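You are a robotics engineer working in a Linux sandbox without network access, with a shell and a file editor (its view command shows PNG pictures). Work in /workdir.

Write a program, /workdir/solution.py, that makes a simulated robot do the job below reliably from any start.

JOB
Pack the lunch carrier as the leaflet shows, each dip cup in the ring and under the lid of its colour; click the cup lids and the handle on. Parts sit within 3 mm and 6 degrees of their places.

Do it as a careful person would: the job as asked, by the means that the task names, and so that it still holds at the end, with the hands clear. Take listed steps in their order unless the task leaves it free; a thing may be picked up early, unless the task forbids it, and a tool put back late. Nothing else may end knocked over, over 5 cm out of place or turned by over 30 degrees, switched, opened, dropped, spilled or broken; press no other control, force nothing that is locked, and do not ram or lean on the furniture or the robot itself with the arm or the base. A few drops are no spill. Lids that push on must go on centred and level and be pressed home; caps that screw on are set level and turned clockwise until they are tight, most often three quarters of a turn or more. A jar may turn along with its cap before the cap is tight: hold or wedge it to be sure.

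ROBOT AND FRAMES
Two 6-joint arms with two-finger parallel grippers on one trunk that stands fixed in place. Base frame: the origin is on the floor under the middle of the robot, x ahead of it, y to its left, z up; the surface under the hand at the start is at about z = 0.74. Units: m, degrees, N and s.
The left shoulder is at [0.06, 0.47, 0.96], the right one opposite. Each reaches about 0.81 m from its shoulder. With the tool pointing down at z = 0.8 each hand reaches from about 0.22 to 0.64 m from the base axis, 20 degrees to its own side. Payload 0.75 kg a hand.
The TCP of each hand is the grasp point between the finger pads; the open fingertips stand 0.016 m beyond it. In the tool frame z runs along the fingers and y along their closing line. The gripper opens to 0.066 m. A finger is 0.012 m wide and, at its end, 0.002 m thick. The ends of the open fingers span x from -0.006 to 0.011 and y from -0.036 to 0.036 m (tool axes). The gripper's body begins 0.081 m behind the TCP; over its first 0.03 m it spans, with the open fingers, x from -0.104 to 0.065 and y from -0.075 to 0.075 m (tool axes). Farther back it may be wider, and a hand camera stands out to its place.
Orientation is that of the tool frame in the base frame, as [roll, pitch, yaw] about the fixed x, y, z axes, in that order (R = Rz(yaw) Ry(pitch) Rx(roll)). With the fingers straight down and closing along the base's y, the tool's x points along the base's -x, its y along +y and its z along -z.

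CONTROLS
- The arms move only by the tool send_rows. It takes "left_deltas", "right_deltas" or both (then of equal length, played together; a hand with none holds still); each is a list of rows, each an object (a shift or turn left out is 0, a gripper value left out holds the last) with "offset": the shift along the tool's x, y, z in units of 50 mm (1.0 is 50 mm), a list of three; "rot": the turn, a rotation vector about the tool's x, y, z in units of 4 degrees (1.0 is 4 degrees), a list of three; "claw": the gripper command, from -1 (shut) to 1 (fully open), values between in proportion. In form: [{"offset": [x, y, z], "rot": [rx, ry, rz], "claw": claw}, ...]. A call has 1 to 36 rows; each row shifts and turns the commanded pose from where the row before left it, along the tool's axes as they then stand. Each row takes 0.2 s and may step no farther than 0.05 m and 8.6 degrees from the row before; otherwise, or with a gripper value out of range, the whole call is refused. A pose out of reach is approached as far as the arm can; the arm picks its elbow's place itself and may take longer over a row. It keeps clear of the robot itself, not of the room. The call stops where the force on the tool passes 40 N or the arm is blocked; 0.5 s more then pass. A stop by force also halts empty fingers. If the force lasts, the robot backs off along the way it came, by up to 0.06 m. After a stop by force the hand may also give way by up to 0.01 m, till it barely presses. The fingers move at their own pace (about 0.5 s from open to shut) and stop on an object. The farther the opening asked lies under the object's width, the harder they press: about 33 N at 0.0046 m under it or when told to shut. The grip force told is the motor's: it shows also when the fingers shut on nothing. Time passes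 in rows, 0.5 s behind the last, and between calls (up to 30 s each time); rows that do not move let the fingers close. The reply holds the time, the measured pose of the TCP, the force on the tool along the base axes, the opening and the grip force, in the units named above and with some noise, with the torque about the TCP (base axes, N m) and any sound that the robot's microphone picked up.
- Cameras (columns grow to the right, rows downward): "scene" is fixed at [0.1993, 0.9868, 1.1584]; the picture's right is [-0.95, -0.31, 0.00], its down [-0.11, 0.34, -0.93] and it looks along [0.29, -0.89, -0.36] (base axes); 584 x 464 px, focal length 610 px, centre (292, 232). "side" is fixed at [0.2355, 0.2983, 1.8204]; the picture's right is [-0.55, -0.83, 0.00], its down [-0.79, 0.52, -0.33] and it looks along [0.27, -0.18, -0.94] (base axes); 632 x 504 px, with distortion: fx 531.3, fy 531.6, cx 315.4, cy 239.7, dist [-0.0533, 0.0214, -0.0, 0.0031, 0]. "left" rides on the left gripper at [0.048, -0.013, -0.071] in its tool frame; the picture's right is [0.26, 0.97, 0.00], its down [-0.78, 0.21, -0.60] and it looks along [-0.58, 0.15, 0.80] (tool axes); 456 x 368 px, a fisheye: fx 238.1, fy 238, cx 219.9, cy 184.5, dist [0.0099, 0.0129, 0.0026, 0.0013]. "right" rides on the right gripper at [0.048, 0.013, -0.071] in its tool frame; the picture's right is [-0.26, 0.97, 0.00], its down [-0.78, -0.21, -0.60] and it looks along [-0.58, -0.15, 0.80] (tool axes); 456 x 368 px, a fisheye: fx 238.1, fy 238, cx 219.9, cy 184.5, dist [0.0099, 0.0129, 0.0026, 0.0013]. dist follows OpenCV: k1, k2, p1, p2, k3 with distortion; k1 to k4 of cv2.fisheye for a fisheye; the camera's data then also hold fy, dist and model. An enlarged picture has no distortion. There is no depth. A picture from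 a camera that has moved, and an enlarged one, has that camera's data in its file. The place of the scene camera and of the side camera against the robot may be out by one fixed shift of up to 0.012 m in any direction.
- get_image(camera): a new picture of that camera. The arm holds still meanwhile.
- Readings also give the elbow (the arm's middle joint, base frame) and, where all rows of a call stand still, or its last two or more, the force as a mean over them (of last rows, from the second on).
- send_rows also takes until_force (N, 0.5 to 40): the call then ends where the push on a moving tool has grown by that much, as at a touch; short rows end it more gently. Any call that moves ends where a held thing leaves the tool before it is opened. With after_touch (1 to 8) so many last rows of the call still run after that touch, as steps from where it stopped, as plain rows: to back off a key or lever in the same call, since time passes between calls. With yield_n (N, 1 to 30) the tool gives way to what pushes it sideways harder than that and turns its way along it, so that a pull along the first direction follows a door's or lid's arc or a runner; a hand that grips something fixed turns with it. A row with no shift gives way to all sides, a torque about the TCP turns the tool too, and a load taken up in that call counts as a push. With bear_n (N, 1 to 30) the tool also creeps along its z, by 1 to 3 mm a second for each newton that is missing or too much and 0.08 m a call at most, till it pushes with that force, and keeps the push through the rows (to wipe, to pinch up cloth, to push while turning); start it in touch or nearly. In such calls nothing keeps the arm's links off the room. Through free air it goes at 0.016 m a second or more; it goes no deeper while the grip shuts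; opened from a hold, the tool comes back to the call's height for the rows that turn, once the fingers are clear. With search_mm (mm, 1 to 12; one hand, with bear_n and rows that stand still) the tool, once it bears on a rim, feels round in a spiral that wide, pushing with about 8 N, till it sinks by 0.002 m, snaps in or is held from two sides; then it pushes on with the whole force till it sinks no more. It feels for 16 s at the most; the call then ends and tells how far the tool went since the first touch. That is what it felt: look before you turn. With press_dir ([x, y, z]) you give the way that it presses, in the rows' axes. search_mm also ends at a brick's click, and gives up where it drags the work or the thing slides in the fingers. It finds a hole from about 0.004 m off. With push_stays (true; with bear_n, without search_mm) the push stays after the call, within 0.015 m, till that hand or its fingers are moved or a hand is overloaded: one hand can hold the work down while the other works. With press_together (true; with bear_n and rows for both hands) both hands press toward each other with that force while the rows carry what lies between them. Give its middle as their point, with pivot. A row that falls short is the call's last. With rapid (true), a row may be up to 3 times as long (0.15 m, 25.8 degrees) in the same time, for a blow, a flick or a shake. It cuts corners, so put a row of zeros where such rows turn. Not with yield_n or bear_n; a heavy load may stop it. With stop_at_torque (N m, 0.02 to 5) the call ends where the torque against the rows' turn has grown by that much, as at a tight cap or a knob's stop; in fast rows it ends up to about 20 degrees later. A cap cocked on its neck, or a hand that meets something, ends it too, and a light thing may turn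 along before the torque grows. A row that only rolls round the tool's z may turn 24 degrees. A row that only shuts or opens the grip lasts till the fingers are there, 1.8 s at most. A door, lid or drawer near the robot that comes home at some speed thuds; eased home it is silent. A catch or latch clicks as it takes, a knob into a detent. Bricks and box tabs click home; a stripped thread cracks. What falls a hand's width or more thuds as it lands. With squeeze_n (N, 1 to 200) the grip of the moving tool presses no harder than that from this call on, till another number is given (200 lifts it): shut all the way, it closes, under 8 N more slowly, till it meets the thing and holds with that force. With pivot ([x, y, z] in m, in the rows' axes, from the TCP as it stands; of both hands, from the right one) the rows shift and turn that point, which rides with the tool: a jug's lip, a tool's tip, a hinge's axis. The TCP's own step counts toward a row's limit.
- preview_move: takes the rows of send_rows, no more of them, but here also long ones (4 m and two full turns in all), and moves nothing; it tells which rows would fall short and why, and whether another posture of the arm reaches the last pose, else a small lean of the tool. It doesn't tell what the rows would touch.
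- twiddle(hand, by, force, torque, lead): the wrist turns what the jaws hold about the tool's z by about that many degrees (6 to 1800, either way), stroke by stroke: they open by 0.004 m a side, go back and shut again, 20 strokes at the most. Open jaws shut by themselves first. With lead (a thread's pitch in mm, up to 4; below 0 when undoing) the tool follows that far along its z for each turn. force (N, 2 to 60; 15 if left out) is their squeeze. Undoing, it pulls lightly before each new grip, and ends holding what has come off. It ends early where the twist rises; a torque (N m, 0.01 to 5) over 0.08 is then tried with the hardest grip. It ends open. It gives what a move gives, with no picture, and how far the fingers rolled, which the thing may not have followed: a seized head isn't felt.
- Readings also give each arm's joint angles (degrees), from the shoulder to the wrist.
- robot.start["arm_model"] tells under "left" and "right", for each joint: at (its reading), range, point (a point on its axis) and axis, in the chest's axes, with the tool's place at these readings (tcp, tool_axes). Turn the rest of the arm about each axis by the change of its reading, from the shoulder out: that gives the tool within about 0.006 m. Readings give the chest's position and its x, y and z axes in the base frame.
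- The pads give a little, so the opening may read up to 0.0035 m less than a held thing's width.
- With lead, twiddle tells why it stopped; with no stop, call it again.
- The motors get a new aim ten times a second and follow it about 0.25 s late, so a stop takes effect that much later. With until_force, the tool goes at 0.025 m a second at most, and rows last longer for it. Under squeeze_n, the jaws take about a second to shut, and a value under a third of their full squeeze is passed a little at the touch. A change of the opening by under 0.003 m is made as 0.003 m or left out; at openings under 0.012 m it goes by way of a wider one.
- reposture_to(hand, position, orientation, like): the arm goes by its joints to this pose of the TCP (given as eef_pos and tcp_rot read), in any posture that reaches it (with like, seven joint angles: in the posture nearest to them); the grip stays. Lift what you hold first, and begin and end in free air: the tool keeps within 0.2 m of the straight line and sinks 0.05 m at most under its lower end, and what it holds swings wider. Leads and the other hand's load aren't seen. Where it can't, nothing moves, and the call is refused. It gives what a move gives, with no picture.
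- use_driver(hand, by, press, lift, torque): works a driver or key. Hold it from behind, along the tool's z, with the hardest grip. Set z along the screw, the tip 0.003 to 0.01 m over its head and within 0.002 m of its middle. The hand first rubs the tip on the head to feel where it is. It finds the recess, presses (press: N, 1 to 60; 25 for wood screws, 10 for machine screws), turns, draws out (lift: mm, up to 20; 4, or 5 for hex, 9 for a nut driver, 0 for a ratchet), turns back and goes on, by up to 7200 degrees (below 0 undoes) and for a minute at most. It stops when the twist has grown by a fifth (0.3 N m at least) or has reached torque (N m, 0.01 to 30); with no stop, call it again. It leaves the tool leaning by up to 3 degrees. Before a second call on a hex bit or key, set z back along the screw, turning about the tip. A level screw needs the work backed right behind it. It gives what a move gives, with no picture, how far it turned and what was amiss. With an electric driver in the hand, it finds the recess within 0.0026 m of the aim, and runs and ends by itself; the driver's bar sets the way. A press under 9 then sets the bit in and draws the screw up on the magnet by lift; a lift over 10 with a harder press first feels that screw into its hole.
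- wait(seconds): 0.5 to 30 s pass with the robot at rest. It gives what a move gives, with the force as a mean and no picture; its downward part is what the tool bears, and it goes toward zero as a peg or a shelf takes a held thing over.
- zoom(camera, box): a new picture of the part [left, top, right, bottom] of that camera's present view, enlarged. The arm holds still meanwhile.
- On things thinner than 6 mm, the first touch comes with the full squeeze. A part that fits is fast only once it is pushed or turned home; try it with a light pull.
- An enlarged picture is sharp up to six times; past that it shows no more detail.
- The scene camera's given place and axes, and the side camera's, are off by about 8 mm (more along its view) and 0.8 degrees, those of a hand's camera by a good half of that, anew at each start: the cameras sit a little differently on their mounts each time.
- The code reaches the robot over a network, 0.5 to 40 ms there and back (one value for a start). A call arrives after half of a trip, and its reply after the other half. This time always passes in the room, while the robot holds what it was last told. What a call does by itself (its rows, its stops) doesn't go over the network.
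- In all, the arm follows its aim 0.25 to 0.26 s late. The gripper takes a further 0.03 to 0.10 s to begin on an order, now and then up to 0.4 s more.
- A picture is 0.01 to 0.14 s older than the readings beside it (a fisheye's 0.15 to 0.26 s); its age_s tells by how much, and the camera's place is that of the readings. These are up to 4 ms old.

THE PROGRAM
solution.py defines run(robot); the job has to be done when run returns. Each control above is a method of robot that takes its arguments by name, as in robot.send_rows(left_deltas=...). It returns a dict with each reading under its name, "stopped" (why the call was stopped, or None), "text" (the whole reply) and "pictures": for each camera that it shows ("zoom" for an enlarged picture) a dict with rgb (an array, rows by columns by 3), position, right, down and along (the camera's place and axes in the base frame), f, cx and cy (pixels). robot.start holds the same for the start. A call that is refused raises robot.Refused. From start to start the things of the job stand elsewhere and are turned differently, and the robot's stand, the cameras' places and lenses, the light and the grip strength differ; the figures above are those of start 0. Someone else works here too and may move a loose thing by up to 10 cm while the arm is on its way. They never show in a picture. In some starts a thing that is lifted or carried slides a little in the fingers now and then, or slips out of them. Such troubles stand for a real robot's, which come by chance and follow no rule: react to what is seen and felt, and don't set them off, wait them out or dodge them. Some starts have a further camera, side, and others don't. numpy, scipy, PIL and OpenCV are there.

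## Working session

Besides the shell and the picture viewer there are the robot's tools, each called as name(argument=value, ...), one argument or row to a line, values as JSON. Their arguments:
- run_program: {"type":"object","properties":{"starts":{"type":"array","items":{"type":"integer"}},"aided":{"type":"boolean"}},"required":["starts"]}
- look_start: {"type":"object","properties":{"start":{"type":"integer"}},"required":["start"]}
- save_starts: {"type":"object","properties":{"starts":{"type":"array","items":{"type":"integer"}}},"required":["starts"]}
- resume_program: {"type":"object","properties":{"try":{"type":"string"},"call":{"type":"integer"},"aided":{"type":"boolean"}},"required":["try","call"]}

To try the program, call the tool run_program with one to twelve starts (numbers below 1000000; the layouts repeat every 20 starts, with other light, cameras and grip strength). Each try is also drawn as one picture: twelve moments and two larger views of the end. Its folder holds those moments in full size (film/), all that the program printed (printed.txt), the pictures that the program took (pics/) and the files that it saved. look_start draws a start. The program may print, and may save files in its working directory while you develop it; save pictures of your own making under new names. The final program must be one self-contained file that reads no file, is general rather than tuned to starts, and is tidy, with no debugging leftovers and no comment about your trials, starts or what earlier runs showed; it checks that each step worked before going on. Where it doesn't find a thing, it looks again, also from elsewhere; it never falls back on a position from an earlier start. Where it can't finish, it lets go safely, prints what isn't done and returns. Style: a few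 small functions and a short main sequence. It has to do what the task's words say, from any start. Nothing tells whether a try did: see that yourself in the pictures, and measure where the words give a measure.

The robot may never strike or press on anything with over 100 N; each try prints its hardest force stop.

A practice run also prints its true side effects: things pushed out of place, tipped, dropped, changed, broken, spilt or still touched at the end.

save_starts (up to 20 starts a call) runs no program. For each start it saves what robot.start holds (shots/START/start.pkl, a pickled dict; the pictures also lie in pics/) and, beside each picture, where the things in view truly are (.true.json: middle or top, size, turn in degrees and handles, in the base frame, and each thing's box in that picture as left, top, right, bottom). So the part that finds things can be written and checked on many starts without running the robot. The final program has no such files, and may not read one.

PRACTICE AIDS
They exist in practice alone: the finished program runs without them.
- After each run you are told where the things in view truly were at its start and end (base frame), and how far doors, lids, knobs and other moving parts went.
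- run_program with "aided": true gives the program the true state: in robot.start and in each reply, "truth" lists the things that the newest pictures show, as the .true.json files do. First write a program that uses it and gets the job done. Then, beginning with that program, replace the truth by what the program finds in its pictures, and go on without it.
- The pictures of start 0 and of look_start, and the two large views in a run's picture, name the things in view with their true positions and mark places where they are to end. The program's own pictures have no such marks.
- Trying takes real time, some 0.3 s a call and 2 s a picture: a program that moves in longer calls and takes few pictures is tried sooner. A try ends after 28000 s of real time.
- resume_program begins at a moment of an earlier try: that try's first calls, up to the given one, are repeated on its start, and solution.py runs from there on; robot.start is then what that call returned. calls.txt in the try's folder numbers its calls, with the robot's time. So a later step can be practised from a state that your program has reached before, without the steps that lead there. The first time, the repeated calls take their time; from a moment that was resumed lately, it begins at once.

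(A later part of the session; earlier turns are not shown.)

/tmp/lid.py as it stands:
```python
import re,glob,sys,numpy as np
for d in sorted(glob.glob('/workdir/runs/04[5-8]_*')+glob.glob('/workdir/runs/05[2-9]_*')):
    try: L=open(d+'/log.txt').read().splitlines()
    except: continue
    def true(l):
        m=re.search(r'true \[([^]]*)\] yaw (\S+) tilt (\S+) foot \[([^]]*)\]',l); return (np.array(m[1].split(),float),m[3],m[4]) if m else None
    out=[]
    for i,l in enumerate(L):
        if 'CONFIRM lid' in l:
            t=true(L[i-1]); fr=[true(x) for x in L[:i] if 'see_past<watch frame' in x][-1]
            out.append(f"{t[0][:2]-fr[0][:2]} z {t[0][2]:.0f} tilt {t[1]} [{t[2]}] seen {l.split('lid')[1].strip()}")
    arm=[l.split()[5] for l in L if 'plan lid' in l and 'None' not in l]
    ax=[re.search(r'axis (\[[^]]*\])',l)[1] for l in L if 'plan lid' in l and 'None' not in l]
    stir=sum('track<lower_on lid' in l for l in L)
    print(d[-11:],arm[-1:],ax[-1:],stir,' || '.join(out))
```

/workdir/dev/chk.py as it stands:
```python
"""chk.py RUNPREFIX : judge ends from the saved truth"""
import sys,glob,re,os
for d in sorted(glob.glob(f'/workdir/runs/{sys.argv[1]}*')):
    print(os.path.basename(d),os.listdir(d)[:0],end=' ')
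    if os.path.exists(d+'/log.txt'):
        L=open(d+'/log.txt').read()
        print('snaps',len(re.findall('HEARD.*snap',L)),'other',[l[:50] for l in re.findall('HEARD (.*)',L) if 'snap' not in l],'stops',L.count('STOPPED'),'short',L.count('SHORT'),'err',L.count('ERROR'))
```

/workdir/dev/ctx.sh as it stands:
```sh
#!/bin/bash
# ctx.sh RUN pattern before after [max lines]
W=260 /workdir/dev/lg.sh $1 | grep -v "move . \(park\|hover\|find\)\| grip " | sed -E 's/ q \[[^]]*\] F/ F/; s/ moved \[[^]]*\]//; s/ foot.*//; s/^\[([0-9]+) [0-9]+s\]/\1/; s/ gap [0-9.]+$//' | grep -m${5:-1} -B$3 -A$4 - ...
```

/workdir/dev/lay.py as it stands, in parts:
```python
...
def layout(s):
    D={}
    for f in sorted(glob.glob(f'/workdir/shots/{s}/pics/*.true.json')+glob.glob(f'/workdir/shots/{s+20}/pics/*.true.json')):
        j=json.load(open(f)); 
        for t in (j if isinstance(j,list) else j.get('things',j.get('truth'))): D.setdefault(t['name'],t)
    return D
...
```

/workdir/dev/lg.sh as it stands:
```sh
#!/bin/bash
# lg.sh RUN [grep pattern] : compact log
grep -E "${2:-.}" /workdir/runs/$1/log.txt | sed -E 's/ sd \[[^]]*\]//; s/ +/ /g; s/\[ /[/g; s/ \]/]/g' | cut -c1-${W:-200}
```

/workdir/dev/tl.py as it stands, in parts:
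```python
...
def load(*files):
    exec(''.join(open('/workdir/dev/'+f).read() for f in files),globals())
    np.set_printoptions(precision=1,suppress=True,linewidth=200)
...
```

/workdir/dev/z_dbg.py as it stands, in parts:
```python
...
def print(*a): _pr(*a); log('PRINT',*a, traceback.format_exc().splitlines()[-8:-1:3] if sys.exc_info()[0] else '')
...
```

run_program(
  starts=[96,97,98,99,100,101,102,103,104,105,106,107],
  aided=true,
)

```text
start 96: the program ran to its end; ended at 896 s after 608 calls; force stops 0; side effects: none; picture: runs/053_start96/film.png
truly, at the start (base frame, m): carrier frame middle [0.455, 0.089, 0.824], turned 102.0 degrees; blue rice tin middle [0.45, 0.43, 0.769], turned -90.0 degrees; red adobo tin middle [0.61, 0.43, 0.769], turned -90.0 degrees; yellow dip tin middle [0.45, -0.145, 0.769], turned -90.0 degrees; red dip cup middle [0.654, 0.274, 0.757], turned -110.0 degrees; yellow dip cup middle [0.43, 0.285, 0.757], turned -90.0 degrees; green dip cup middle [0.565, 0.285, 0.757], turned -90.0 degrees; carrier lid middle [0.61, -0.14, 0.759], turned -90.0 degrees; red cup lid middle [0.497, 0.285, 0.749], turned -90.0 degrees; yellow cup lid middle [0.546, -0.371, 0.745], turned 178.0 degrees; green cup lid middle [0.641, -0.296, 0.749], turned 156.0 degrees; carrier handle middle [0.475, -0.29, 0.775], turned 0.0 degrees; rice and adobo tray middle [0.53, 0.38, 0.746], turned -90.0 degrees; carrier lid tray middle [0.53, -0.19, 0.748], turned -90.0 degrees
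truly, at the end (base frame, m): carrier frame middle [0.398, 0.065, 0.824], turned -177.0 degrees; blue rice tin middle [0.398, 0.065, 0.772], turned -177.0 degrees; red adobo tin middle [0.399, 0.065, 0.817], turned -177.0 degrees; yellow dip tin middle [0.399, 0.065, 0.862], turned 3.0 degrees; red dip cup middle [0.371, 0.046, 0.858], turned 116.0 degrees; yellow dip cup middle [0.397, 0.099, 0.858], turned 25.0 degrees; green dip cup middle [0.429, 0.05, 0.858], turned -112.0 degrees; carrier lid middle [0.398, 0.066, 0.897], turned -56.0 degrees; red cup lid middle [0.371, 0.046, 0.871], turned -117.0 degrees; yellow cup lid middle [0.397, 0.099, 0.871], turned -71.0 degrees; green cup lid middle [0.429, 0.05, 0.871], turned -169.0 degrees; carrier handle middle [0.398, 0.065, 0.922], turned 3.0 degrees; rice and adobo tray middle [0.53, 0.38, 0.746], turned -90.0 degrees; carrier lid tray middle [0.53, -0.19, 0.748], turned -90.0 degrees

start 97: the program ran to its end; ended at 960 s after 630 calls; force stops 0; side effects: none; picture: runs/053_start97/film.png
truly, at the start (base frame, m): carrier frame middle [0.502, 0.079, 0.824], turned 87.0 degrees; blue rice tin middle [0.35, 0.43, 0.769], turned -90.0 degrees; red adobo tin middle [0.51, 0.43, 0.769], turned -90.0 degrees; yellow dip tin middle [0.35, -0.145, 0.769], turned -90.0 degrees; red dip cup middle [0.562, 0.259, 0.757], turned 136.0 degrees; yellow dip cup middle [0.33, 0.285, 0.757], turned -90.0 degrees; green dip cup middle [0.457, 0.269, 0.757], turned -87.0 degrees; carrier lid middle [0.51, -0.14, 0.759], turned -90.0 degrees; red cup lid middle [0.396, 0.255, 0.749], turned -41.0 degrees; yellow cup lid middle [0.502, -0.263, 0.749], turned -22.0 degrees; green cup lid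 middle [0.576, -0.27, 0.749], turned 108.0 degrees; carrier handle middle [0.375, -0.29, 0.775], turned 0.0 degrees; carrier lid tray middle [0.43, -0.19, 0.748], turned -90.0 degrees; rice and adobo tray middle [0.43, 0.38, 0.746], turned -90.0 degrees
truly, at the end (base frame, m): carrier frame middle [0.303, 0.075, 0.824], turned -174.0 degrees; blue rice tin middle [0.303, 0.074, 0.772], turned -174.0 degrees; red adobo tin middle [0.303, 0.074, 0.817], turned -173.0 degrees; yellow dip tin middle [0.303, 0.074, 0.862], turned 7.0 degrees; red dip cup middle [0.276, 0.053, 0.858], turned 11.0 degrees; yellow dip cup middle [0.299, 0.107, 0.858], turned 14.0 degrees; green dip cup middle [0.335, 0.06, 0.858], turned -94.0 degrees; carrier lid middle [0.303, 0.074, 0.897], turned -55.0 degrees; red cup lid middle [0.276, 0.053, 0.871], turned -79.0 degrees; yellow cup lid middle [0.299, 0.107, 0.871], turned 60.0 degrees; green cup lid middle [0.335, 0.06, 0.871], turned -78.0 degrees; carrier handle middle [0.303, 0.075, 0.922], turned 6.0 degrees; rice and adobo tray middle [0.43, 0.38, 0.746], turned -90.0 degrees; carrier lid tray middle [0.429, -0.191, 0.748], turned -90.0 degrees
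Trouble: the frame has moved.

start 98: the program ran to its end; ended at 948 s after 619 calls; force stops 0; side effects: none; picture: runs/053_start98/film.png
truly, at the start (base frame, m): carrier frame middle [0.371, 0.036, 0.824], turned 81.0 degrees; blue rice tin middle [0.35, 0.38, 0.769], turned -90.0 degrees; red adobo tin middle [0.51, 0.38, 0.769], turned -90.0 degrees; yellow dip tin middle [0.35, -0.195, 0.769], turned -90.0 degrees; red dip cup middle [0.569, 0.221, 0.757], turned 5.0 degrees; yellow dip cup middle [0.33, 0.235, 0.757], turned -90.0 degrees; green dip cup middle [0.465, 0.235, 0.757], turned -90.0 degrees; carrier lid middle [0.5, -0.184, 0.759], turned 80.0 degrees; red cup lid middle [0.397, 0.235, 0.749], turned -90.0 degrees; yellow cup lid middle [0.526, -0.424, 0.745], turned 98.0 degrees; green cup lid middle [0.555, -0.315, 0.749], turned -90.0 degrees; carrier handle middle [0.325, -0.359, 0.773], turned -136.0 degrees; carrier lid tray middle [0.43, -0.24, 0.748], turned -90.0 degrees; rice and adobo tray middle [0.43, 0.33, 0.746], turned -90.0 degrees; lunch carrier leaflet middle [0.714, 0.055, 0.873], turned -91.0 degrees
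truly, at the end (base frame, m): carrier frame middle [0.307, 0.037, 0.824], turned -179.0 degrees; blue rice tin middle [0.306, 0.037, 0.772], turned -179.0 degrees; red adobo tin middle [0.307, 0.037, 0.817], turned -178.0 degrees; yellow dip tin middle [0.307, 0.038, 0.862], turned 2.0 degrees; red dip cup middle [0.278, 0.019, 0.858], turned -117.0 degrees; yellow dip cup middle [0.306, 0.071, 0.858], turned 38.0 degrees; green dip cup middle [0.337, 0.021, 0.858], turned -96.0 degrees; carrier lid middle [0.308, 0.038, 0.897], turned 112.0 degrees; red cup lid middle [0.278, 0.019, 0.871], turned -104.0 degrees; yellow cup lid middle [0.306, 0.071, 0.871], turned -78.0 degrees; green cup lid middle [0.337, 0.021, 0.871], turned -116.0 degrees; carrier handle middle [0.307, 0.037, 0.922], turned 1.0 degrees; rice and adobo tray middle [0.43, 0.33, 0.746], turned -90.0 degrees; carrier lid tray middle [0.43, -0.24, 0.748], turned -90.0 degrees

start 99: the program ran to its end; ended at 934 s after 615 calls; force stops 0; side effects: none; picture: runs/053_start99/film.png
truly, at the start (base frame, m): carrier frame middle [0.463, 0.194, 0.824], turned 142.0 degrees; blue rice tin middle [0.35, 0.53, 0.769], turned -90.0 degrees; red adobo tin middle [0.51, 0.53, 0.769], turned -90.0 degrees; yellow dip tin middle [0.35, -0.045, 0.769], turned -90.0 degrees; red dip cup middle [0.558, 0.39, 0.757], turned -58.0 degrees; yellow dip cup middle [0.291, 0.399, 0.757], turned 162.0 degrees; green dip cup middle [0.465, 0.385, 0.757], turned -90.0 degrees; carrier lid middle [0.51, -0.04, 0.759], turned -90.0 degrees; red cup lid middle [0.383, 0.354, 0.749], turned 1.0 degrees; yellow cup lid middle [0.518, -0.142, 0.749], turned 18.0 degrees; green cup lid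 middle [0.563, -0.213, 0.749], turned -64.0 degrees; carrier handle middle [0.351, -0.165, 0.753], turned 175.0 degrees; carrier lid tray middle [0.43, -0.09, 0.748], turned -90.0 degrees; rice and adobo tray middle [0.43, 0.48, 0.746], turned -90.0 degrees
truly, at the end (base frame, m): carrier frame middle [0.305, 0.171, 0.824], turned -177.0 degrees; blue rice tin middle [0.304, 0.171, 0.772], turned -177.0 degrees; red adobo tin middle [0.305, 0.171, 0.817], turned -177.0 degrees; yellow dip tin middle [0.304, 0.171, 0.862], turned -177.0 degrees; red dip cup middle [0.332, 0.189, 0.858], turned -38.0 degrees; yellow dip cup middle [0.306, 0.137, 0.858], turned 31.0 degrees; green dip cup middle [0.273, 0.186, 0.858], turned 47.0 degrees; carrier lid middle [0.303, 0.171, 0.897], turned -102.0 degrees; red cup lid middle [0.332, 0.189, 0.871], turned -42.0 degrees; yellow cup lid middle [0.306, 0.137, 0.871], turned -161.0 degrees; green cup lid middle [0.273, 0.186, 0.871], turned -147.0 degrees; carrier handle middle [0.305, 0.171, 0.922], turned -177.0 degrees; rice and adobo tray middle [0.435, 0.479, 0.746], turned -89.0 degrees

start 100: the program ran to its end; ended at 931 s after 612 calls; force stops 0; side effects: none; picture: runs/053_start100/film.png
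truly, at the start (base frame, m): carrier frame middle [0.491, 0.145, 0.824], turned -113.0 degrees; blue rice tin middle [0.45, 0.48, 0.769], turned -90.0 degrees; red adobo tin middle [0.61, 0.48, 0.769], turned -90.0 degrees; yellow dip tin middle [0.433, -0.064, 0.769], turned 90.0 degrees; red dip cup middle [0.631, 0.297, 0.757], turned 140.0 degrees; yellow dip cup middle [0.386, 0.337, 0.757], turned 89.0 degrees; green dip cup middle [0.558, 0.357, 0.757], turned 140.0 degrees; carrier lid middle [0.595, -0.09, 0.759], turned 1.0 degrees; red cup lid middle [0.453, 0.353, 0.749], turned 71.0 degrees; yellow cup lid middle [0.6, -0.322, 0.745], turned 6.0 degrees; green cup lid middle [0.673, -0.237, 0.749], turned -16.0 degrees; carrier handle middle [0.475, -0.24, 0.775], turned 0.0 degrees; carrier lid tray middle [0.53, -0.14, 0.748], turned -90.0 degrees; rice and adobo tray middle [0.53, 0.43, 0.746], turned -90.0 degrees
truly, at the end (base frame, m): carrier frame middle [0.407, 0.123, 0.824], turned 1.0 degrees; blue rice tin middle [0.408, 0.123, 0.772], turned -179.0 degrees; red adobo tin middle [0.407, 0.123, 0.817], turned -178.0 degrees; yellow dip tin middle [0.408, 0.123, 0.862], turned -178.0 degrees; red dip cup middle [0.437, 0.141, 0.858], turned -150.0 degrees; yellow dip cup middle [0.409, 0.089, 0.858], turned -22.0 degrees; green dip cup middle [0.378, 0.139, 0.858], turned -47.0 degrees; carrier lid middle [0.408, 0.124, 0.897], turned 51.0 degrees; red cup lid middle [0.437, 0.141, 0.871], turned 28.0 degrees; yellow cup lid middle [0.409, 0.089, 0.871], turned 15.0 degrees; green cup lid middle [0.378, 0.139, 0.871], turned -132.0 degrees; carrier handle middle [0.407, 0.123, 0.922], turned 1.0 degrees; rice and adobo tray middle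 [0.53, 0.43, 0.746], turned -90.0 degrees

start 101: the program ran to its end; ended at 964 s after 624 calls; force stops 0; side effects: none; picture: runs/053_start101/film.png
truly, at the start (base frame, m): carrier frame middle [0.486, 0.112, 0.824], turned -5.0 degrees; blue rice tin middle [0.35, 0.43, 0.769], turned -90.0 degrees; red adobo tin middle [0.51, 0.43, 0.769], turned -90.0 degrees; yellow dip tin middle [0.333, -0.108, 0.769], turned -84.0 degrees; red dip cup middle [0.572, 0.309, 0.757], turned 117.0 degrees; yellow dip cup middle [0.322, 0.306, 0.757], turned -108.0 degrees; green dip cup middle [0.465, 0.285, 0.757], turned -90.0 degrees; carrier lid middle [0.508, -0.125, 0.759], turned 84.0 degrees; red cup lid middle [0.397, 0.285, 0.749], turned -90.0 degrees; yellow cup lid middle [0.426, -0.373, 0.745], turned -71.0 degrees; green cup lid middle [0.543, -0.248, 0.749], turned -170.0 degrees; carrier handle middle [0.339, -0.294, 0.755], turned 118.0 degrees; carrier lid tray middle [0.43, -0.19, 0.748], turned -90.0 degrees
truly, at the end (base frame, m): carrier frame middle [0.301, 0.072, 0.824], turned 4.0 degrees; blue rice tin middle [0.301, 0.072, 0.772], turned -176.0 degrees; red adobo tin middle [0.3, 0.072, 0.817], turned -176.0 degrees; yellow dip tin middle [0.301, 0.073, 0.862], turned 4.0 degrees; red dip cup middle [0.273, 0.053, 0.858], turned -44.0 degrees; yellow dip cup middle [0.299, 0.106, 0.858], turned 3.0 degrees; green dip cup middle [0.332, 0.058, 0.858], turned -93.0 degrees; carrier lid middle [0.301, 0.074, 0.897], turned 103.0 degrees; red cup lid middle [0.273, 0.053, 0.871], turned -118.0 degrees; yellow cup lid middle [0.299, 0.106, 0.871], turned -132.0 degrees; green cup lid middle [0.332, 0.058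, 0.871], turned 147.0 degrees; carrier handle middle [0.301, 0.072, 0.922], turned -176.0 degrees; rice and adobo tray middle [0.431, 0.38, 0.746], turned -91.0 degrees; carrier lid tray middle [0.434, -0.189, 0.748], turned -90.0 degrees

start 102: the program ran to its end; ended at 896 s after 606 calls; force stops 0; side effects: none; picture: runs/053_start102/film.png
truly, at the start (base frame, m): carrier frame middle [0.455, 0.142, 0.824], turned -116.0 degrees; blue rice tin middle [0.427, 0.517, 0.769], turned 166.0 degrees; red adobo tin middle [0.61, 0.48, 0.769], turned -90.0 degrees; yellow dip tin middle [0.45, -0.095, 0.769], turned -90.0 degrees; red dip cup middle [0.725, 0.448, 0.754], turned 37.0 degrees; yellow dip cup middle [0.396, 0.341, 0.757], turned -180.0 degrees; green dip cup middle [0.565, 0.335, 0.757], turned -90.0 degrees; carrier lid middle [0.61, -0.09, 0.759], turned -90.0 degrees; red cup lid middle [0.496, 0.319, 0.749], turned -111.0 degrees; yellow cup lid middle [0.595, -0.238, 0.749], turned -90.0 degrees; green cup lid middle [0.65, -0.26, 0.749], turned 97.0 degrees; carrier handle middle [0.475, -0.24, 0.775], turned 0.0 degrees; carrier lid tray middle [0.53, -0.14, 0.748], turned -90.0 degrees
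truly, at the end (base frame, m): carrier frame middle [0.405, 0.129, 0.824], turned 179.0 degrees; blue rice tin middle [0.405, 0.128, 0.772], turned -1.0 degrees; red adobo tin middle [0.406, 0.129, 0.817], turned 179.0 degrees; yellow dip tin middle [0.406, 0.128, 0.862], turned -1.0 degrees; red dip cup middle [0.377, 0.111, 0.858], turned -123.0 degrees; yellow dip cup middle [0.406, 0.162, 0.858], turned -77.0 degrees; green dip cup middle [0.436, 0.11, 0.858], turned -124.0 degrees; carrier lid middle [0.405, 0.128, 0.897], turned -47.0 degrees; red cup lid middle [0.377, 0.111, 0.871], turned -137.0 degrees; yellow cup lid middle [0.406, 0.162, 0.871], turned 138.0 degrees; green cup lid middle [0.436, 0.11, 0.871], turned 109.0 degrees; carrier handle middle [0.405, 0.129, 0.922], turned -1.0 degrees; rice and adobo tray middle [0.53, 0.429, 0.746], turned -90.0 degrees

start 103: the program ran to its end; ended at 930 s after 618 calls; force stops 0; side effects: none; picture: runs/053_start103/film.png
truly, at the start (base frame, m): carrier frame middle [0.397, 0.097, 0.824], turned -55.0 degrees; blue rice tin middle [0.35, 0.43, 0.769], turned -90.0 degrees; red adobo tin middle [0.51, 0.43, 0.769], turned -90.0 degrees; yellow dip tin middle [0.335, -0.166, 0.769], turned 87.0 degrees; red dip cup middle [0.56, 0.29, 0.757], turned 3.0 degrees; yellow dip cup middle [0.287, 0.267, 0.757], turned -143.0 degrees; green dip cup middle [0.465, 0.285, 0.757], turned -90.0 degrees; carrier lid middle [0.52, -0.106, 0.759], turned -83.0 degrees; red cup lid middle [0.397, 0.285, 0.749], turned -90.0 degrees; yellow cup lid middle [0.435, -0.377, 0.745], turned -77.0 degrees; green cup lid middle [0.568, -0.298, 0.749], turned -79.0 degrees; carrier handle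 middle [0.375, -0.29, 0.775], turned 0.0 degrees; carrier lid tray middle [0.43, -0.19, 0.748], turned -90.0 degrees; rice and adobo tray middle [0.43, 0.38, 0.746], turned -90.0 degrees; lunch carrier leaflet middle [0.716, 0.064, 0.873], turned -89.0 degrees
truly, at the end (base frame, m): carrier frame middle [0.304, 0.079, 0.824], turned 2.0 degrees; blue rice tin middle [0.304, 0.079, 0.772], turned -178.0 degrees; red adobo tin middle [0.304, 0.078, 0.817], turned -178.0 degrees; yellow dip tin middle [0.302, 0.079, 0.862], turned -178.0 degrees; red dip cup middle [0.331, 0.096, 0.858], turned 30.0 degrees; yellow dip cup middle [0.304, 0.044, 0.858], turned 140.0 degrees; green dip cup middle [0.272, 0.094, 0.858], turned 89.0 degrees; carrier lid middle [0.303, 0.08, 0.898], turned -65.0 degrees; red cup lid middle [0.331, 0.096, 0.871], turned 48.0 degrees; yellow cup lid middle [0.304, 0.044, 0.871], turned 136.0 degrees; green cup lid middle [0.272, 0.094, 0.871], turned 14.0 degrees; carrier handle middle [0.304, 0.079, 0.922], turned 2.0 degrees; rice and adobo tray middle [0.43, 0.38, 0.746], turned -90.0 degrees; carrier lid tray middle [0.43, -0.19, 0.748], turned -90.0 degrees

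start 104: the program ran to its end; ended at 1068 s after 718 calls; force stops 0; side effects: none; picture: runs/053_start104/film.png
truly, at the start (base frame, m): carrier frame middle [0.405, 0.12, 0.824], turned -7.0 degrees; blue rice tin middle [0.396, 0.466, 0.769], turned -2.0 degrees; red adobo tin middle [0.56, 0.43, 0.769], turned -90.0 degrees; yellow dip tin middle [0.421, -0.105, 0.769], turned 94.0 degrees; red dip cup middle [0.58, 0.285, 0.757], turned -90.0 degrees; yellow dip cup middle [0.425, 0.326, 0.757], turned -150.0 degrees; green dip cup middle [0.515, 0.285, 0.757], turned -90.0 degrees; carrier lid middle [0.574, -0.11, 0.759], turned 92.0 degrees; red cup lid middle [0.438, 0.254, 0.749], turned -91.0 degrees; yellow cup lid middle [0.519, -0.376, 0.745], turned -24.0 degrees; green cup lid middle [0.605, -0.265, 0.749], turned -90.0 degrees; carrier handle middle [0.384, -0.28, 0.775], turned 137.0 degrees; carrier lid tray middle [0.48, -0.19, 0.748], turned -90.0 degrees; rice and adobo tray middle [0.48, 0.38, 0.746], turned -90.0 degrees; lunch carrier leaflet middle [0.755, 0.095, 0.873], turned -90.0 degrees
truly, at the end (base frame, m): carrier frame middle [0.356, 0.067, 0.824], turned 2.0 degrees; blue rice tin middle [0.356, 0.068, 0.772], turned 2.0 degrees; red adobo tin middle [0.356, 0.068, 0.817], turned -178.0 degrees; yellow dip tin middle [0.356, 0.066, 0.862], turned -178.0 degrees; red dip cup middle [0.385, 0.085, 0.858], turned -56.0 degrees; yellow dip cup middle [0.358, 0.032, 0.858], turned 93.0 degrees; green dip cup middle [0.326, 0.082, 0.858], turned 81.0 degrees; carrier lid middle [0.356, 0.067, 0.897], turned 125.0 degrees; red cup lid middle [0.385, 0.085, 0.871], turned 18.0 degrees; yellow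 cup lid middle [0.358, 0.032, 0.871], turned 18.0 degrees; green cup lid middle [0.326, 0.082, 0.871], turned -103.0 degrees; carrier handle middle [0.356, 0.067, 0.922], turned -178.0 degrees; rice and adobo tray middle [0.481, 0.38, 0.746], turned -90.0 degrees; carrier lid tray middle [0.48, -0.19, 0.748], turned -90.0 degrees
Trouble: the left arm stopped: stopped in row 5 (left hand): the held thing left the tool; the commanded pose is now the measured one.
Trouble: the yellow cap has moved.
Trouble: the lid does not slip into place.

start 105: the program ran to its end; ended at 930 s after 624 calls; force stops 0; side effects: none; picture: runs/053_start105/film.png
truly, at the start (base frame, m): carrier frame middle [0.465, 0.112, 0.824], turned 12.0 degrees; blue rice tin middle [0.45, 0.43, 0.769], turned -90.0 degrees; red adobo tin middle [0.61, 0.43, 0.769], turned -90.0 degrees; yellow dip tin middle [0.427, -0.116, 0.769], turned 65.0 degrees; red dip cup middle [0.637, 0.26, 0.757], turned -109.0 degrees; yellow dip cup middle [0.427, 0.304, 0.757], turned 81.0 degrees; green dip cup middle [0.565, 0.285, 0.757], turned -90.0 degrees; carrier lid middle [0.61, -0.14, 0.759], turned -90.0 degrees; red cup lid middle [0.481, 0.263, 0.749], turned 95.0 degrees; yellow cup lid middle [0.595, -0.288, 0.749], turned -90.0 degrees; green cup lid middle [0.649, -0.292, 0.749], turned 93.0 degrees; carrier handle middle [0.475, -0.29, 0.775], turned 0.0 degrees; carrier lid tray middle [0.53, -0.19, 0.748], turned -90.0 degrees
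truly, at the end (base frame, m): carrier frame middle [0.419, 0.08, 0.824], turned 3.0 degrees; blue rice tin middle [0.419, 0.08, 0.772], turned -177.0 degrees; red adobo tin middle [0.419, 0.08, 0.817], turned -176.0 degrees; yellow dip tin middle [0.42, 0.08, 0.862], turned 3.0 degrees; red dip cup middle [0.392, 0.062, 0.858], turned 171.0 degrees; yellow dip cup middle [0.419, 0.115, 0.858], turned -170.0 degrees; green dip cup middle [0.451, 0.064, 0.858], turned -117.0 degrees; carrier lid middle [0.42, 0.081, 0.897], turned -56.0 degrees; red cup lid middle [0.392, 0.062, 0.871], turned -129.0 degrees; yellow cup lid middle [0.419, 0.115, 0.871], turned 140.0 degrees; green cup lid middle [0.451, 0.064, 0.871], turned -71.0 degrees; carrier handle middle [0.419, 0.08, 0.922], turned 3.0 degrees; rice and adobo tray middle [0.53, 0.38, 0.746], turned -90.0 degrees; carrier lid tray middle [0.53, -0.19, 0.748], turned -90.0 degrees

start 106: the program ran to its end; ended at 976 s after 652 calls; force stops 0; side effects: none; picture: runs/053_start106/film.png
truly, at the start (base frame, m): carrier frame middle [0.48, 0.03, 0.824], turned -11.0 degrees; blue rice tin middle [0.35, 0.33, 0.769], turned -90.0 degrees; red adobo tin middle [0.51, 0.33, 0.769], turned -90.0 degrees; yellow dip tin middle [0.35, -0.245, 0.769], turned -90.0 degrees; red dip cup middle [0.555, 0.176, 0.757], turned 147.0 degrees; yellow dip cup middle [0.296, 0.192, 0.757], turned -29.0 degrees; green dip cup middle [0.457, 0.167, 0.757], turned 31.0 degrees; carrier lid middle [0.51, -0.24, 0.759], turned -90.0 degrees; red cup lid middle [0.397, 0.185, 0.749], turned -90.0 degrees; yellow cup lid middle [0.471, -0.344, 0.749], turned 76.0 degrees; green cup lid middle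 [0.555, -0.365, 0.749], turned -90.0 degrees; carrier handle middle [0.375, -0.39, 0.775], turned 0.0 degrees; carrier lid tray middle [0.43, -0.29, 0.748], turned -90.0 degrees; rice and adobo tray middle [0.43, 0.28, 0.746], turned -90.0 degrees; lunch carrier leaflet middle [0.719, 0.104, 0.873], turned -93.0 degrees
truly, at the end (base frame, m): carrier frame middle [0.303, 0.002, 0.824], turned 4.0 degrees; blue rice tin middle [0.303, 0.001, 0.772], turned -176.0 degrees; red adobo tin middle [0.304, 0.002, 0.817], turned -175.0 degrees; yellow dip tin middle [0.303, 0.001, 0.862], turned 4.0 degrees; red dip cup middle [0.275, -0.019, 0.858], turned 27.0 degrees; yellow dip cup middle [0.3, 0.034, 0.858], turned 96.0 degrees; green dip cup middle [0.334, -0.014, 0.858], turned 42.0 degrees; carrier lid middle [0.302, 0.001, 0.897], turned -55.0 degrees; red cup lid middle [0.275, -0.019, 0.871], turned 109.0 degrees; yellow cup lid middle [0.3, 0.034, 0.871], turned -10.0 degrees; green cup lid middle [0.334, -0.014, 0.871], turned -161.0 degrees; carrier handle middle [0.303, 0.002, 0.922], turned 4.0 degrees; rice and adobo tray middle [0.428, 0.282, 0.746], turned -91.0 degrees; carrier lid tray middle [0.43, -0.29, 0.748], turned -90.0 degrees

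start 107: the program ran to its end; ended at 986 s after 649 calls; force stops 0; side effects: none; picture: runs/053_start107/film.png
truly, at the start (base frame, m): carrier frame middle [0.471, 0.096, 0.824], turned -12.0 degrees; blue rice tin middle [0.4, 0.43, 0.769], turned -90.0 degrees; red adobo tin middle [0.56, 0.43, 0.769], turned -90.0 degrees; yellow dip tin middle [0.4, -0.145, 0.769], turned -90.0 degrees; red dip cup middle [0.592, 0.303, 0.757], turned -17.0 degrees; yellow dip cup middle [0.368, 0.305, 0.757], turned -58.0 degrees; green dip cup middle [0.515, 0.285, 0.757], turned -90.0 degrees; carrier lid middle [0.56, -0.14, 0.759], turned -90.0 degrees; red cup lid middle [0.454, 0.265, 0.749], turned -78.0 degrees; yellow cup lid middle [0.545, -0.243, 0.749], turned 176.0 degrees; green cup lid middle [0.605, -0.265, 0.749], turned -90.0 degrees; carrier handle middle [0.365, -0.289, 0.755], turned -6.0 degrees; carrier lid tray middle [0.48, -0.19, 0.748], turned -90.0 degrees
truly, at the end (base frame, m): carrier frame middle [0.359, 0.077, 0.824], turned 2.0 degrees; blue rice tin middle [0.358, 0.077, 0.772], turned -177.0 degrees; red adobo tin middle [0.359, 0.077, 0.817], turned -178.0 degrees; yellow dip tin middle [0.36, 0.077, 0.862], turned 2.0 degrees; red dip cup middle [0.331, 0.058, 0.858], turned -158.0 degrees; yellow dip cup middle [0.359, 0.111, 0.858], turned 58.0 degrees; green dip cup middle [0.39, 0.06, 0.858], turned -100.0 degrees; carrier lid middle [0.359, 0.077, 0.897], turned -57.0 degrees; red cup lid middle [0.331, 0.058, 0.871], turned -106.0 degrees; yellow cup lid middle [0.359, 0.111, 0.871], turned -44.0 degrees; green cup lid middle [0.39, 0.06, 0.871], turned -147.0 degrees; carrier handle middle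 [0.359, 0.077, 0.922], turned -178.0 degrees; rice and adobo tray middle [0.479, 0.38, 0.746], turned -90.0 degrees; carrier lid tray middle [0.48, -0.19, 0.748], turned -90.0 degrees
Trouble: the yellow cap has moved.
```

```bash
cd /workdir/dev; python chk.py 052; python chk.py 053; python /tmp/lid.py | grep 053_ | sed -E 's/ +/ /g'; ./ctx.sh 053_start104 "does not slip" 16 30
```

```text
052_start84 [] snaps 4 other [] stops 0 short 0 err 0
052_start85 [] snaps 4 other [] stops 1 short 0 err 0
052_start86 [] snaps 4 other [] stops 0 short 0 err 0
052_start87 [] snaps 4 other [] stops 0 short 0 err 0
052_start88 [] snaps 4 other [] stops 0 short 0 err 0
052_start89 [] snaps 4 other [] stops 0 short 0 err 0
052_start90 [] snaps 4 other [] stops 0 short 0 err 0
052_start91 [] snaps 4 other [] stops 2 short 0 err 0
052_start92 [] snaps 4 other [] stops 0 short 0 err 0
052_start93 [] snaps 4 other [] stops 0 short 0 err 0
052_start94 [] snaps 4 other [] stops 0 short 0 err 0
052_start95 [] snaps 4 other [] stops 0 short 0 err 0
053_start100 [] snaps 4 other [] stops 0 short 0 err 0
053_start101 [] snaps 4 other [] stops 0 short 0 err 0
053_start102 [] snaps 4 other [] stops 0 short 0 err 0
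053_start103 [] snaps 4 other [] stops 0 short 0 err 0
053_start104 [] snaps 4 other [] stops 1 short 0 err 0
053_start105 [] snaps 4 other [] stops 0 short 0 err 0
053_start106 [] snaps 4 other [] stops 0 short 0 err 0
053_start107 [] snaps 4 other [] stops 0 short 0 err 0
053_start96 [] snaps 4 other [] stops 0 short 0 err 0
053_start97 [] snaps 4 other [] stops 0 short 0 err 0
053_start98 [] snaps 4 other [] stops 0 short 0 err 0
053_start99 [] snaps 4 other [] stops 0 short 0 err 0
053_start96 ['right'] ['[0.59, 0.0, -0.81]'] 0 [0. 1.] z 897 tilt 0 [0.882, 0.913] seen [0.3 0.6 0.1] [-0.3 0.8 0. ] proud 1.1
053_start97 ['right'] ['[0.41, 0.0, -0.91]'] 1 [ 0. -1.] z 897 tilt 0 [0.882, 0.913] seen [-0.9 -0.5 -0.2] [-0.1 0.4 -0. ] proud 0.3
053_start98 ['right'] ['[0.21, 0.0, -0.98]'] 1 [1. 1.] z 897 tilt 0 [0.882, 0.913] seen [ 0.9 -0.4 0.1] [-0.2 0.3 -0. ] proud 0.5
053_start99 ['left'] ['[0.59, 0.0, -0.81]'] 0 [-2. -1.] z 897 tilt 0 [0.882, 0.913] seen [ 0.6 -1.2 -0.1] [ 0.2 0.9 -0. ] proud 0.8
593 move r descend to [356. 65.8 951.] miss [1.4 0. 1.6] 0.2deg F [-4.4 -7. -0.2]
594 fit#152 track<descend lid q 0.76 [356.8 64.3 919.3] yaw 62.4 lean [-0.1 0.1] | true [357. 69. 935.] yaw 125.0 tilt 1
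594 MISS lid h 33 [0.4 -1.1 4.1] [-0. -0.2 0.2]
595 move r descend to [356.3 66. 929.5] miss [1.3 -1.3 -0.7] 0.4deg F [-0.6 -0.1 1.4]
596 fit#153 track<descend lid q 0.66 [356.8 63.4 895.6] yaw 61.9 lean [0. -0.3] | true [357. 67. 911.] yaw 124.0 tilt 1
596 MISS lid h 14 [-0.3 -1.5 -0.6] [0.2 0.2 -0.3]
597 move r descend to [356.2 65.7 913.4] miss [2.2 1.1 4.2] 0.3deg F [2.7 5.4 10.6]
598 fit#154 track<descend lid q 0.66 [357.8 67.8 884.7] yaw 62.1 lean [-2.6 1.6] | true [358. 70. 900.] yaw 125.0 tilt 3
598 MISS lid h -2 [4. -0.3 4.6] [-0.2 -3.1 -0.]
599 move r lower_on to [357.2 65. 918.] miss [-0.1 1.2 0.4] 0.3deg F [-8.6 -14. -3.7]
601 fit#155 track<lower_on lid q 0.48 [355.4 70.2 884.4] yaw 61.6 lean [-0.4 1.] | true [355. 69. 900.] yaw 125.0 tilt 4
601 fit#156 track<lower_on lid q 0.68 [355.2 66.6 885.4] yaw 62.1 lean [-3.6 0.4] | true [355. 69. 900.] yaw 125.0 tilt 4
602 move r lower_on to [357.2 65. 915.] miss [-0.5 2. 3.3] 0.3deg F [9. 17.9 2.]
604 fit#157 track<lower_on lid q 0.67 [355.6 66.2 886.2] yaw 62.7 lean [-4.8 0.2] | true [355. 69. 901.] yaw 126.0 tilt 5
605 move r lower_on to [357.2 65. 913.] miss [-0.2 2.1 5.4] 1.0deg F [-2.4 -1.4 5.1]
607 fit#158 track<lower_on lid q 0.67 [356.6 67.1 884.6] yaw 61.8 lean [-3.4 0.1] | true [356. 69. 900.] yaw 124.0 tilt 4
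607 PRINT Trouble: the lid does not slip into place. [' step(bench, *arguments)', ' settle(arm, eye, goal)', " raise Failed(f'the {arm.load} does not 
609 move l let_go to [313. 259.9 1008.2] miss [-0.3 1.4 0.] 0.4deg F [0.9 -1. -7.]
611 ANCHOR
613 move r recover to [357.9 67.3 1020.] miss [-1.4 -1.8 -2.2] 0.3deg F [-11.7 -18.7 -8.9]
614 move r convey to [538.3 -139.9 1017.8] miss [0.8 -0.9 -0.7] 0.2deg F [-16.2 -10.9 -8.8]
615 move r convey to [577.7 -112.2 822.2] miss [1.4 0.6 -0.] 0.2deg F [-14.9 -10.7 0.9]
616 fit#159 track<set_down lid q 0.78 [579.1 -110.2 784.4] yaw 29.9 lean [-3.5 -2.2] | true [578. -111. 802.] yaw 93.0 tilt 4
617 move r set_down to [574.4 -115.1 799.8] miss [2.6 3.4 4.6] 0.9deg F [14.5 10.1 -2.7]
618 move r set_down to [574.4 -115.1 779.8] miss [0.7 1.1 3.4] 0.5deg F [-2.7 -0.7 7.1]
620 move r let_go to [561. -122.1 830.5] miss [-0.1 -1.8 -3.6] 0.6deg F [15. 9.3 -3.8]
621 fit#160 examine<set_down lid q 0.79 [575.4 -113.1 741.6] yaw 30.0 lean [-0.2 -0.5] | true [574. -113. 759.] yaw 93.0 tilt 0
624 ANCHOR
624 plan lid 0.4s right start [575.6 -113.2 741.6] yaw 30.0 lean [-0. -0.] axis [0.41, 0.0, -0.91] goal [355.6 64.4 882.2] yaw 62.1 lean [-0. 0.] clea
628 fit#161 examine<pick_up lid q 0.78 [575.9 -111.8 741.1] yaw 30.0 lean [-0.1 -0.6] | true [574. -113. 759.] yaw 93.0 tilt 0
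629 move r pick_up to [555.6 -123.8 822.8] miss [-2.2 0.8 -1.4] 0.5deg F [-12.4 -8.7 0.8]
631 fit#162 pick_up<fetch lid q 0.75 [575.4 -112.1 741.9] yaw 30.0 lean [-0.3 -0.4] | true [574. -113. 759.] yaw 93.0 tilt 0
632 move r pick_up to [564.1 -119.2 800.8] miss [0.5 0.7 -1.2] 0.2deg F [-10.8 -7.9 3.2]
633 move r pick_up to [572.8 -114. 777.9] miss [0.5 -0.3 0.4] 0.1deg F [-10.4 -8.3 4.8]
635 move r pick_up to [574.5 -113.7 818.7] miss [-2. -1.5 -6.8] 0.7deg F [1.3 0.6 -7.1]
636 move r convey to [572.5 -115.2 861.9] miss [0.2 0.3 -2.6] 0.4deg F [-0.7 -0.6 -6.9]
637 move r convey to [491.9 -48.9 860.3] miss [0.8 1. 0.5] 0.2deg F [13.7 14.1 -4.6]
638 move r convey to [491.9 -48.9 981.9] miss [0.3 -0.4 1.2] 0.3deg F [0.8 0. -8.5]
639 move r convey to [355.4 62.6 981.9] miss [-2. -0.2 -1.8] 0.2deg F [-8.3 -16.9 -5.4]
640 move r convey to [355.4 62.6 972.] miss [-1.1 1.1 -3.3] 0.4deg F [-0.5 -2.9 1.6]
642 move l watch to [317.9 254.1 1020.] miss [-0.1 1.2 2.1] 0.6deg F [-7.1 6.5 -2.7]
643 move l watch to [317.9 254.1 965.6] miss [1.1 -1. 1.1] 0.3deg F [1.3 -0.6 5.]
644 fit#163 track<watch lid q 0.78 [354.1 62. 933.] yaw 62.5 lean [0.3 0.8] | true [354. 66. 949.] yaw 125.0 tilt 0
645 fit#164 see_past<watch frame q 0.57 [355.7 64.6 739.6] yaw -178.0 lean [-0.1 -0.2] | true [355. 67. 824.] yaw 2.0 tilt 0
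646 fit#165 track<watch lid q 0.75 [354.1 62. 933.5] yaw 62.5 lean [0.3 0.8] | true [354. 66. 949.] yaw 125.0 tilt 0
647 move r descend to [356.9 65.9 950.] miss [0.7 -0.1 -0.1] 0.5deg F [0.1 2.8 3.5]
648 fit#166 track<descend lid q 0.75 [356.8 64.1 916.8] yaw 61.9 lean [0.3 0.] | true [357. 69. 932.] yaw 125.0 tilt 0
```

```bash
cd /workdir/dev; cat t_plan.py lay.py; ls ../shots | tr '\n' ' '; ls ../shots/0; python - <<'E'
import json,glob
print(json.load(open(glob.glob('/workdir/shots/1/**/*side*.true.json',recursive=True)[0] if glob.glob('/workdir/shots/1/**/*side*.true.json',recursive=True) else glob.glob('/workdir/shots/1/**/*.true.json',recursive=True)[0]))[:2])
E
```

```text
import sys; sys.path.insert(0,'/workdir/dev')
exec(open('/workdir/dev/tl.py').read()); load('a_geom.py','b_shapes.py','c_view.py','d_arm.py','e_world.py','f_plan.py','g_steps.py')
from lay import layout as truth
TRUE={'left tray':'rice and adobo tray','right tray':'carrier lid tray','frame':'carrier frame','lid':'carrier lid','handle':'carrier handle','blue tin':'blue rice tin','red tin':'red adobo tin','yellow tin':'yellow dip tin',**{c+' cup':c+' dip cup' for c in COLOURS},**{c+' cap':c+' cup lid' for c in COLOURS}}
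class R: pass
def bench_of(s):
    r=R(); r.start=pickle.load(open(f'/workdir/shots/{s}/start.pkl','rb')); b=Bench(r); D=truth(s)
    for n,t in TRUE.items():
        if t not in D: D[t]={**D['carrier lid tray']}; D[t]['centre']=np.add(D[t]['centre'],(0,.57,0))
        t=D[t]; T=shift(*t['centre'][:2],t['foot_top_z'][0])@turn(z=t['yaw'])
        if 'tray' in n: T=shift(*T[:3,3])
        if n=='handle' and t['tilt']>45: T=T@shift(y=-.022)@LYING
        b.places[n]=T
    return b
def tl_(T): return np.degrees(np.arccos(np.clip(-T[2,2],-1,1)))
def pick_up(b,arm,name,st,g):
    b.last=(arm,name,st,g); p=obstacles(b,name); del b.places[name]
    out.append(f"{name[0]+name.split()[-1][:3]}:{arm.side[0].upper()}{tl_(st@g):.0f}({clearance(st@g,PARTS[name].width+.016,p)*1e3:.0f})")
def set_down(b,arm,goal):
    _,name,st,g=b.last; out[-1]+=f'->{goal[0,3]:.2f},{goal[1,3]:.2f}({clearance(goal@g,PARTS[name].width+.007,obstacles(b))*1e3:.0f})'; b.places[name]=goal
def bring(b,name,goals,lift,*ign,watch=False):
    arm,goal=fetch(b,name,goals,lift,*ign); g=b.last[3]; out[-1]+=f'{tl_(goal@g):.0f}({clearance(goal@g,PARTS[name].width+.007,obstacles(b,*ign))*1e3:.0f})'; b.places[name]=goal
    if watch:
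        hand=np.concatenate([apply(T,HAND_POINTS) for T in (shift(z=lift)@goal@g,goal@g)]); T=lookout(b.other(arm),apply(b.places['frame'],.15*UP),hand)
        out[-1]+=f'w{clearance(T,OPEN,hand)*1e3:.0f}'
facing_out=lambda T:[T@turn(z=a) for a in (0,-12,12,-24,24)]
LID_SEAT,HANDLE_SEAT=SEATS['lid'],SEATS['handle']
def attempt(f,*a,**k):
    try: f(*a,**k)
    except Failed as e: out.append('!!'+str(e).upper())
if __name__=='__main__':
  for s in map(int,sys.argv[1:]):
    t0=time.time(); b=bench_of(s); out=[]; attempt(place_frame,b,'frame'); print(s,*out); out=[]; F=b.places['frame']
    for n in list(SEATS)[:3]: attempt(bring,b,n,turned(n,F@shift(z=SEATS[n])),POST_TOP-SEATS[n]-.0334+.05,watch=True)
    print('   ',*out); keep=dict(b.places)
    for flip in 0,180:
        out=[]; b.places=dict(keep)
        for c,a in zip(COLOURS,(210,90,330)): b.places[c+' ring']=F@turn(z=a+flip)@shift(RING_CIRCLE,0,.104)
        for c in COLOURS: attempt(bring,b,c+' cup',facing_out(b.places[c+' ring']),.075,c+' ring')
        for c in COLOURS: attempt(bring,b,c+' cap',facing_out(b.places[c+' ring']@shift(z=CAP_SEAT)),.065,c+' ring',c+' cup')
        print('   ',*out)
    out=[]; attempt(bring,b,'lid',turned('lid',F@shift(z=LID_SEAT)),.06,watch=True); attempt(bring,b,'handle',turned('handle',F@shift(z=HANDLE_SEAT)),.06,watch=True)
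    print('   ',*out,f'{time.time()-t0:.0f}s',flush=True)
import json,glob,numpy as np
def layout(s):
    D={}
    for f in sorted(glob.glob(f'/workdir/shots/{s}/pics/*.true.json')+glob.glob(f'/workdir/shots/{s+20}/pics/*.true.json')):
        j=json.load(open(f)); 
        for t in (j if isinstance(j,list) else j.get('things',j.get('truth'))): D.setdefault(t['name'],t)
    return D
class DD(dict):
    def __missing__(s,k): return {'yaw':np.nan}
if __name__=='__main__':
  print(json.dumps(layout(0)['carrier handle'])); print(json.dumps(layout(1)['carrier handle']))
  for s in range(20):
    D=DD(layout(s)); c=lambda n:np.array(D[n]['centre'][:2]) if n in D else np.array([np.nan]*2)
    dl=lambda n:np.hypot(*(c(n)-[.06,.47])); dr=lambda n:np.hypot(*(c(n)-[.06,-.47]))
    tx=c('carrier lid tray')[0]; yc=np.nanmean([c('carrier lid tray')[1]+.285,c('rice and adobo tray')[1]-.285])
    print(f"{s:2d} tx {tx:.2f} yc {yc:+.3f} fr {c('carrier frame')} yaw {D['carrier frame']['yaw']:6.1f} L{dl('carrier frame'):.2f} R{dr('carrier frame'):.2f}| Ytin {c('yellow dip tin')} L{dl('yellow dip tin'):.2f} R{dr('yellow dip tin'):.2f} y{D['yellow dip tin']['yaw']:5.0f}| lid L{dl('carrier lid'):.2f} R{dr('carrier lid'):.2f} | hd R{dr('carrier handle'):.2f} y{D['carrier handle']['yaw']:5.0f}| B {dl('blue rice tin'):.2f} y{D['blue rice tin']['yaw']:4.0f} Rd {dl('red adobo tin'):.2f} y{D['red adobo tin']['yaw']:4.0f}|", *[f"{dl(n):.2f}" for n in('red dip cup','green dip cup','yellow dip cup','red cup lid')], *[f"{dr(n):.2f}" for n in('green cup lid','yellow cup lid')])
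0 1 10 11 12 13 14 15 16 17 18 19 2 20 21 22 23 24 25 26 27 28 29 3 30 31 32 33 34 35 36 37 38 39 4 5 6 7 8 9 pics
start.pklTraceback (most recent call last):
  File "<stdin>", line 2, in <module>
KeyError: slice(None, 2, None)
```

```bash
cd /workdir/dev; python - <<'E'
from lay import *
np.set_printoptions(precision=0,suppress=True,linewidth=250)
N=['carrier frame','blue rice tin','red adobo tin','yellow dip tin','carrier lid','carrier handle','red dip cup','green dip cup','yellow dip cup','red cup lid','yellow cup lid','green cup lid']
print(N)
for s in range(20):
    D=layout(s); o=np.array(D['carrier lid tray']['centre'][:2])+[0,.285]
    lt=np.array(D['rice and adobo tray']['centre'][:2])-o if 'rice and adobo tray' in D else 0
    print(f'{s:2d}',o*1e3,lt*1e3,' '.join('%4.0f,%4.0f'%tuple((np.array(D[n]['centre'][:2])-o)*1e3) for n in N))
E
```

```text
['carrier frame', 'blue rice tin', 'red adobo tin', 'yellow dip tin', 'carrier lid', 'carrier handle', 'red dip cup', 'green dip cup', 'yellow dip cup', 'red cup lid', 'yellow cup lid', 'green cup lid']
 0 [530. 145.] [  0. 285.]  -39,   0  -80, 335   80, 335  -97,-209   65,-235  -55,-385  101, 152   28, 212 -144, 192  -77, 208   70,-467  143,-382
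 1 [430.  95.] [  0. 285.]   56,  17  -80, 335   80, 335  -97,-203   78,-220  -91,-389  142, 214   35, 190 -108, 211  -33, 190   -4,-468  113,-343
 2 [530. 145.] 0.0  -75,  -3 -103, 372   80, 335  -80,-240   80,-235  -55,-385  195, 303   35, 190 -134, 196  -34, 174   65,-383  120,-405
 3 [430.  95.] [  0. 285.]  -33,   2  -80, 335   80, 335  -95,-261   90,-201  -55,-385  130, 195   35, 190 -143, 172  -33, 190    5,-472  138,-393
 4 [480.  95.] [  0. 285.]  -75,  25  -84, 371   80, 335  -59,-200   94,-205  -96,-375  100, 190   35, 190  -55, 231  -42, 159   39,-471  125,-360
 5 [530.  95.] [  0. 285.]  -65,  17  -80, 335   80, 335 -103,-211   80,-235  -55,-385  107, 165   35, 190 -103, 209  -49, 168   65,-383  119,-387
 6 [430.  -5.] [  0. 285.]   50,  35  -80, 335   80, 335  -80,-240   80,-235  -55,-385  125, 181   27, 172 -134, 197  -33, 190   41,-339  125,-360
 7 [480.  95.] [  0. 285.]   -9,   1  -80, 335   80, 335  -80,-240   80,-235 -115,-384  112, 208   35, 190 -112, 210  -26, 170   65,-338  125,-360
 8 [430. 145.] [  0. 285.]   11,   2  -80, 335   97, 295  -80,-240   80,-235  -55,-385  140, 158   34, 168 -145, 212  -67, 213   67,-336  125,-360
 9 [480. 145.] [  0. 285.]   15, -16  -80, 335   80, 335  -80,-240   80,-235  -55,-385   76, 203    1,  95 -125, 175  -33, 190   65,-383  125,-360
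10 [480. 195.] [  0. 285.]    2,  11  -80, 335   80, 335  -80,-240   80,-235  -55,-385  126, 167   38, 205 -140, 204  -33, 190   65,-383  125,-409
11 [430. 195.] [  0. 285.]    4,  38  -80, 335   80, 335  -80,-240   80,-235  -55,-385   84, 183   35, 190 -120, 203  -29, 164   15,-474  133,-337
12 [530.  45.] [  0. 285.]   46,  13  -80, 335   80, 335  -80,-240   62,-262  -55,-385  119, 213   35, 190 -122, 167  -21, 156   65,-383  125,-360
13 [480. 145.] [  0. 285.]  -43, -35  -80, 335   80, 335  -80,-240   80,-235 -118,-370  135, 150  -45, 105 -121, 158  -39, 208   65,-383  142,-369
14 [480. 145.] [-22. 291.]   32, -16 -119, 364   81, 324  -80,-240   80,-235  -77,-364  113, 220   13, 195 -148, 184  -68, 220   83,-406  138,-376
15 [430.  95.] [  0. 285.]  -21, -23  -80, 335   80, 335  -80,-240   80,-235  -51,-393  118, 205   35, 190 -100, 190  -33, 190   70,-460  123,-375
16 [530.  95.] [  0. 285.]  -75,  -6  -80, 335   80, 335  -80,-240   80,-235  -55,-385  124, 179   35, 190 -100, 190  -33, 190   16,-467  111,-391
17 [430.  95.] [  0. 285.]   72, -17  -80, 335   80, 335  -80,-240   80,-235  -55,-385  132, 164   27, 174 -100, 190  -34, 160   72,-358  146,-365
18 [430.  45.] [  0. 285.]  -59,  -9  -80, 335   80, 335  -80,-240   70,-229 -105,-404  139, 176   35, 190 -100, 190  -33, 190   96,-469  125,-360
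19 [430. 195.] [  0. 285.]   33,  -1  -80, 335   80, 335  -80,-240   80,-235  -79,-360  128, 195   35, 190 -139, 204  -47, 159   88,-337  133,-408
```

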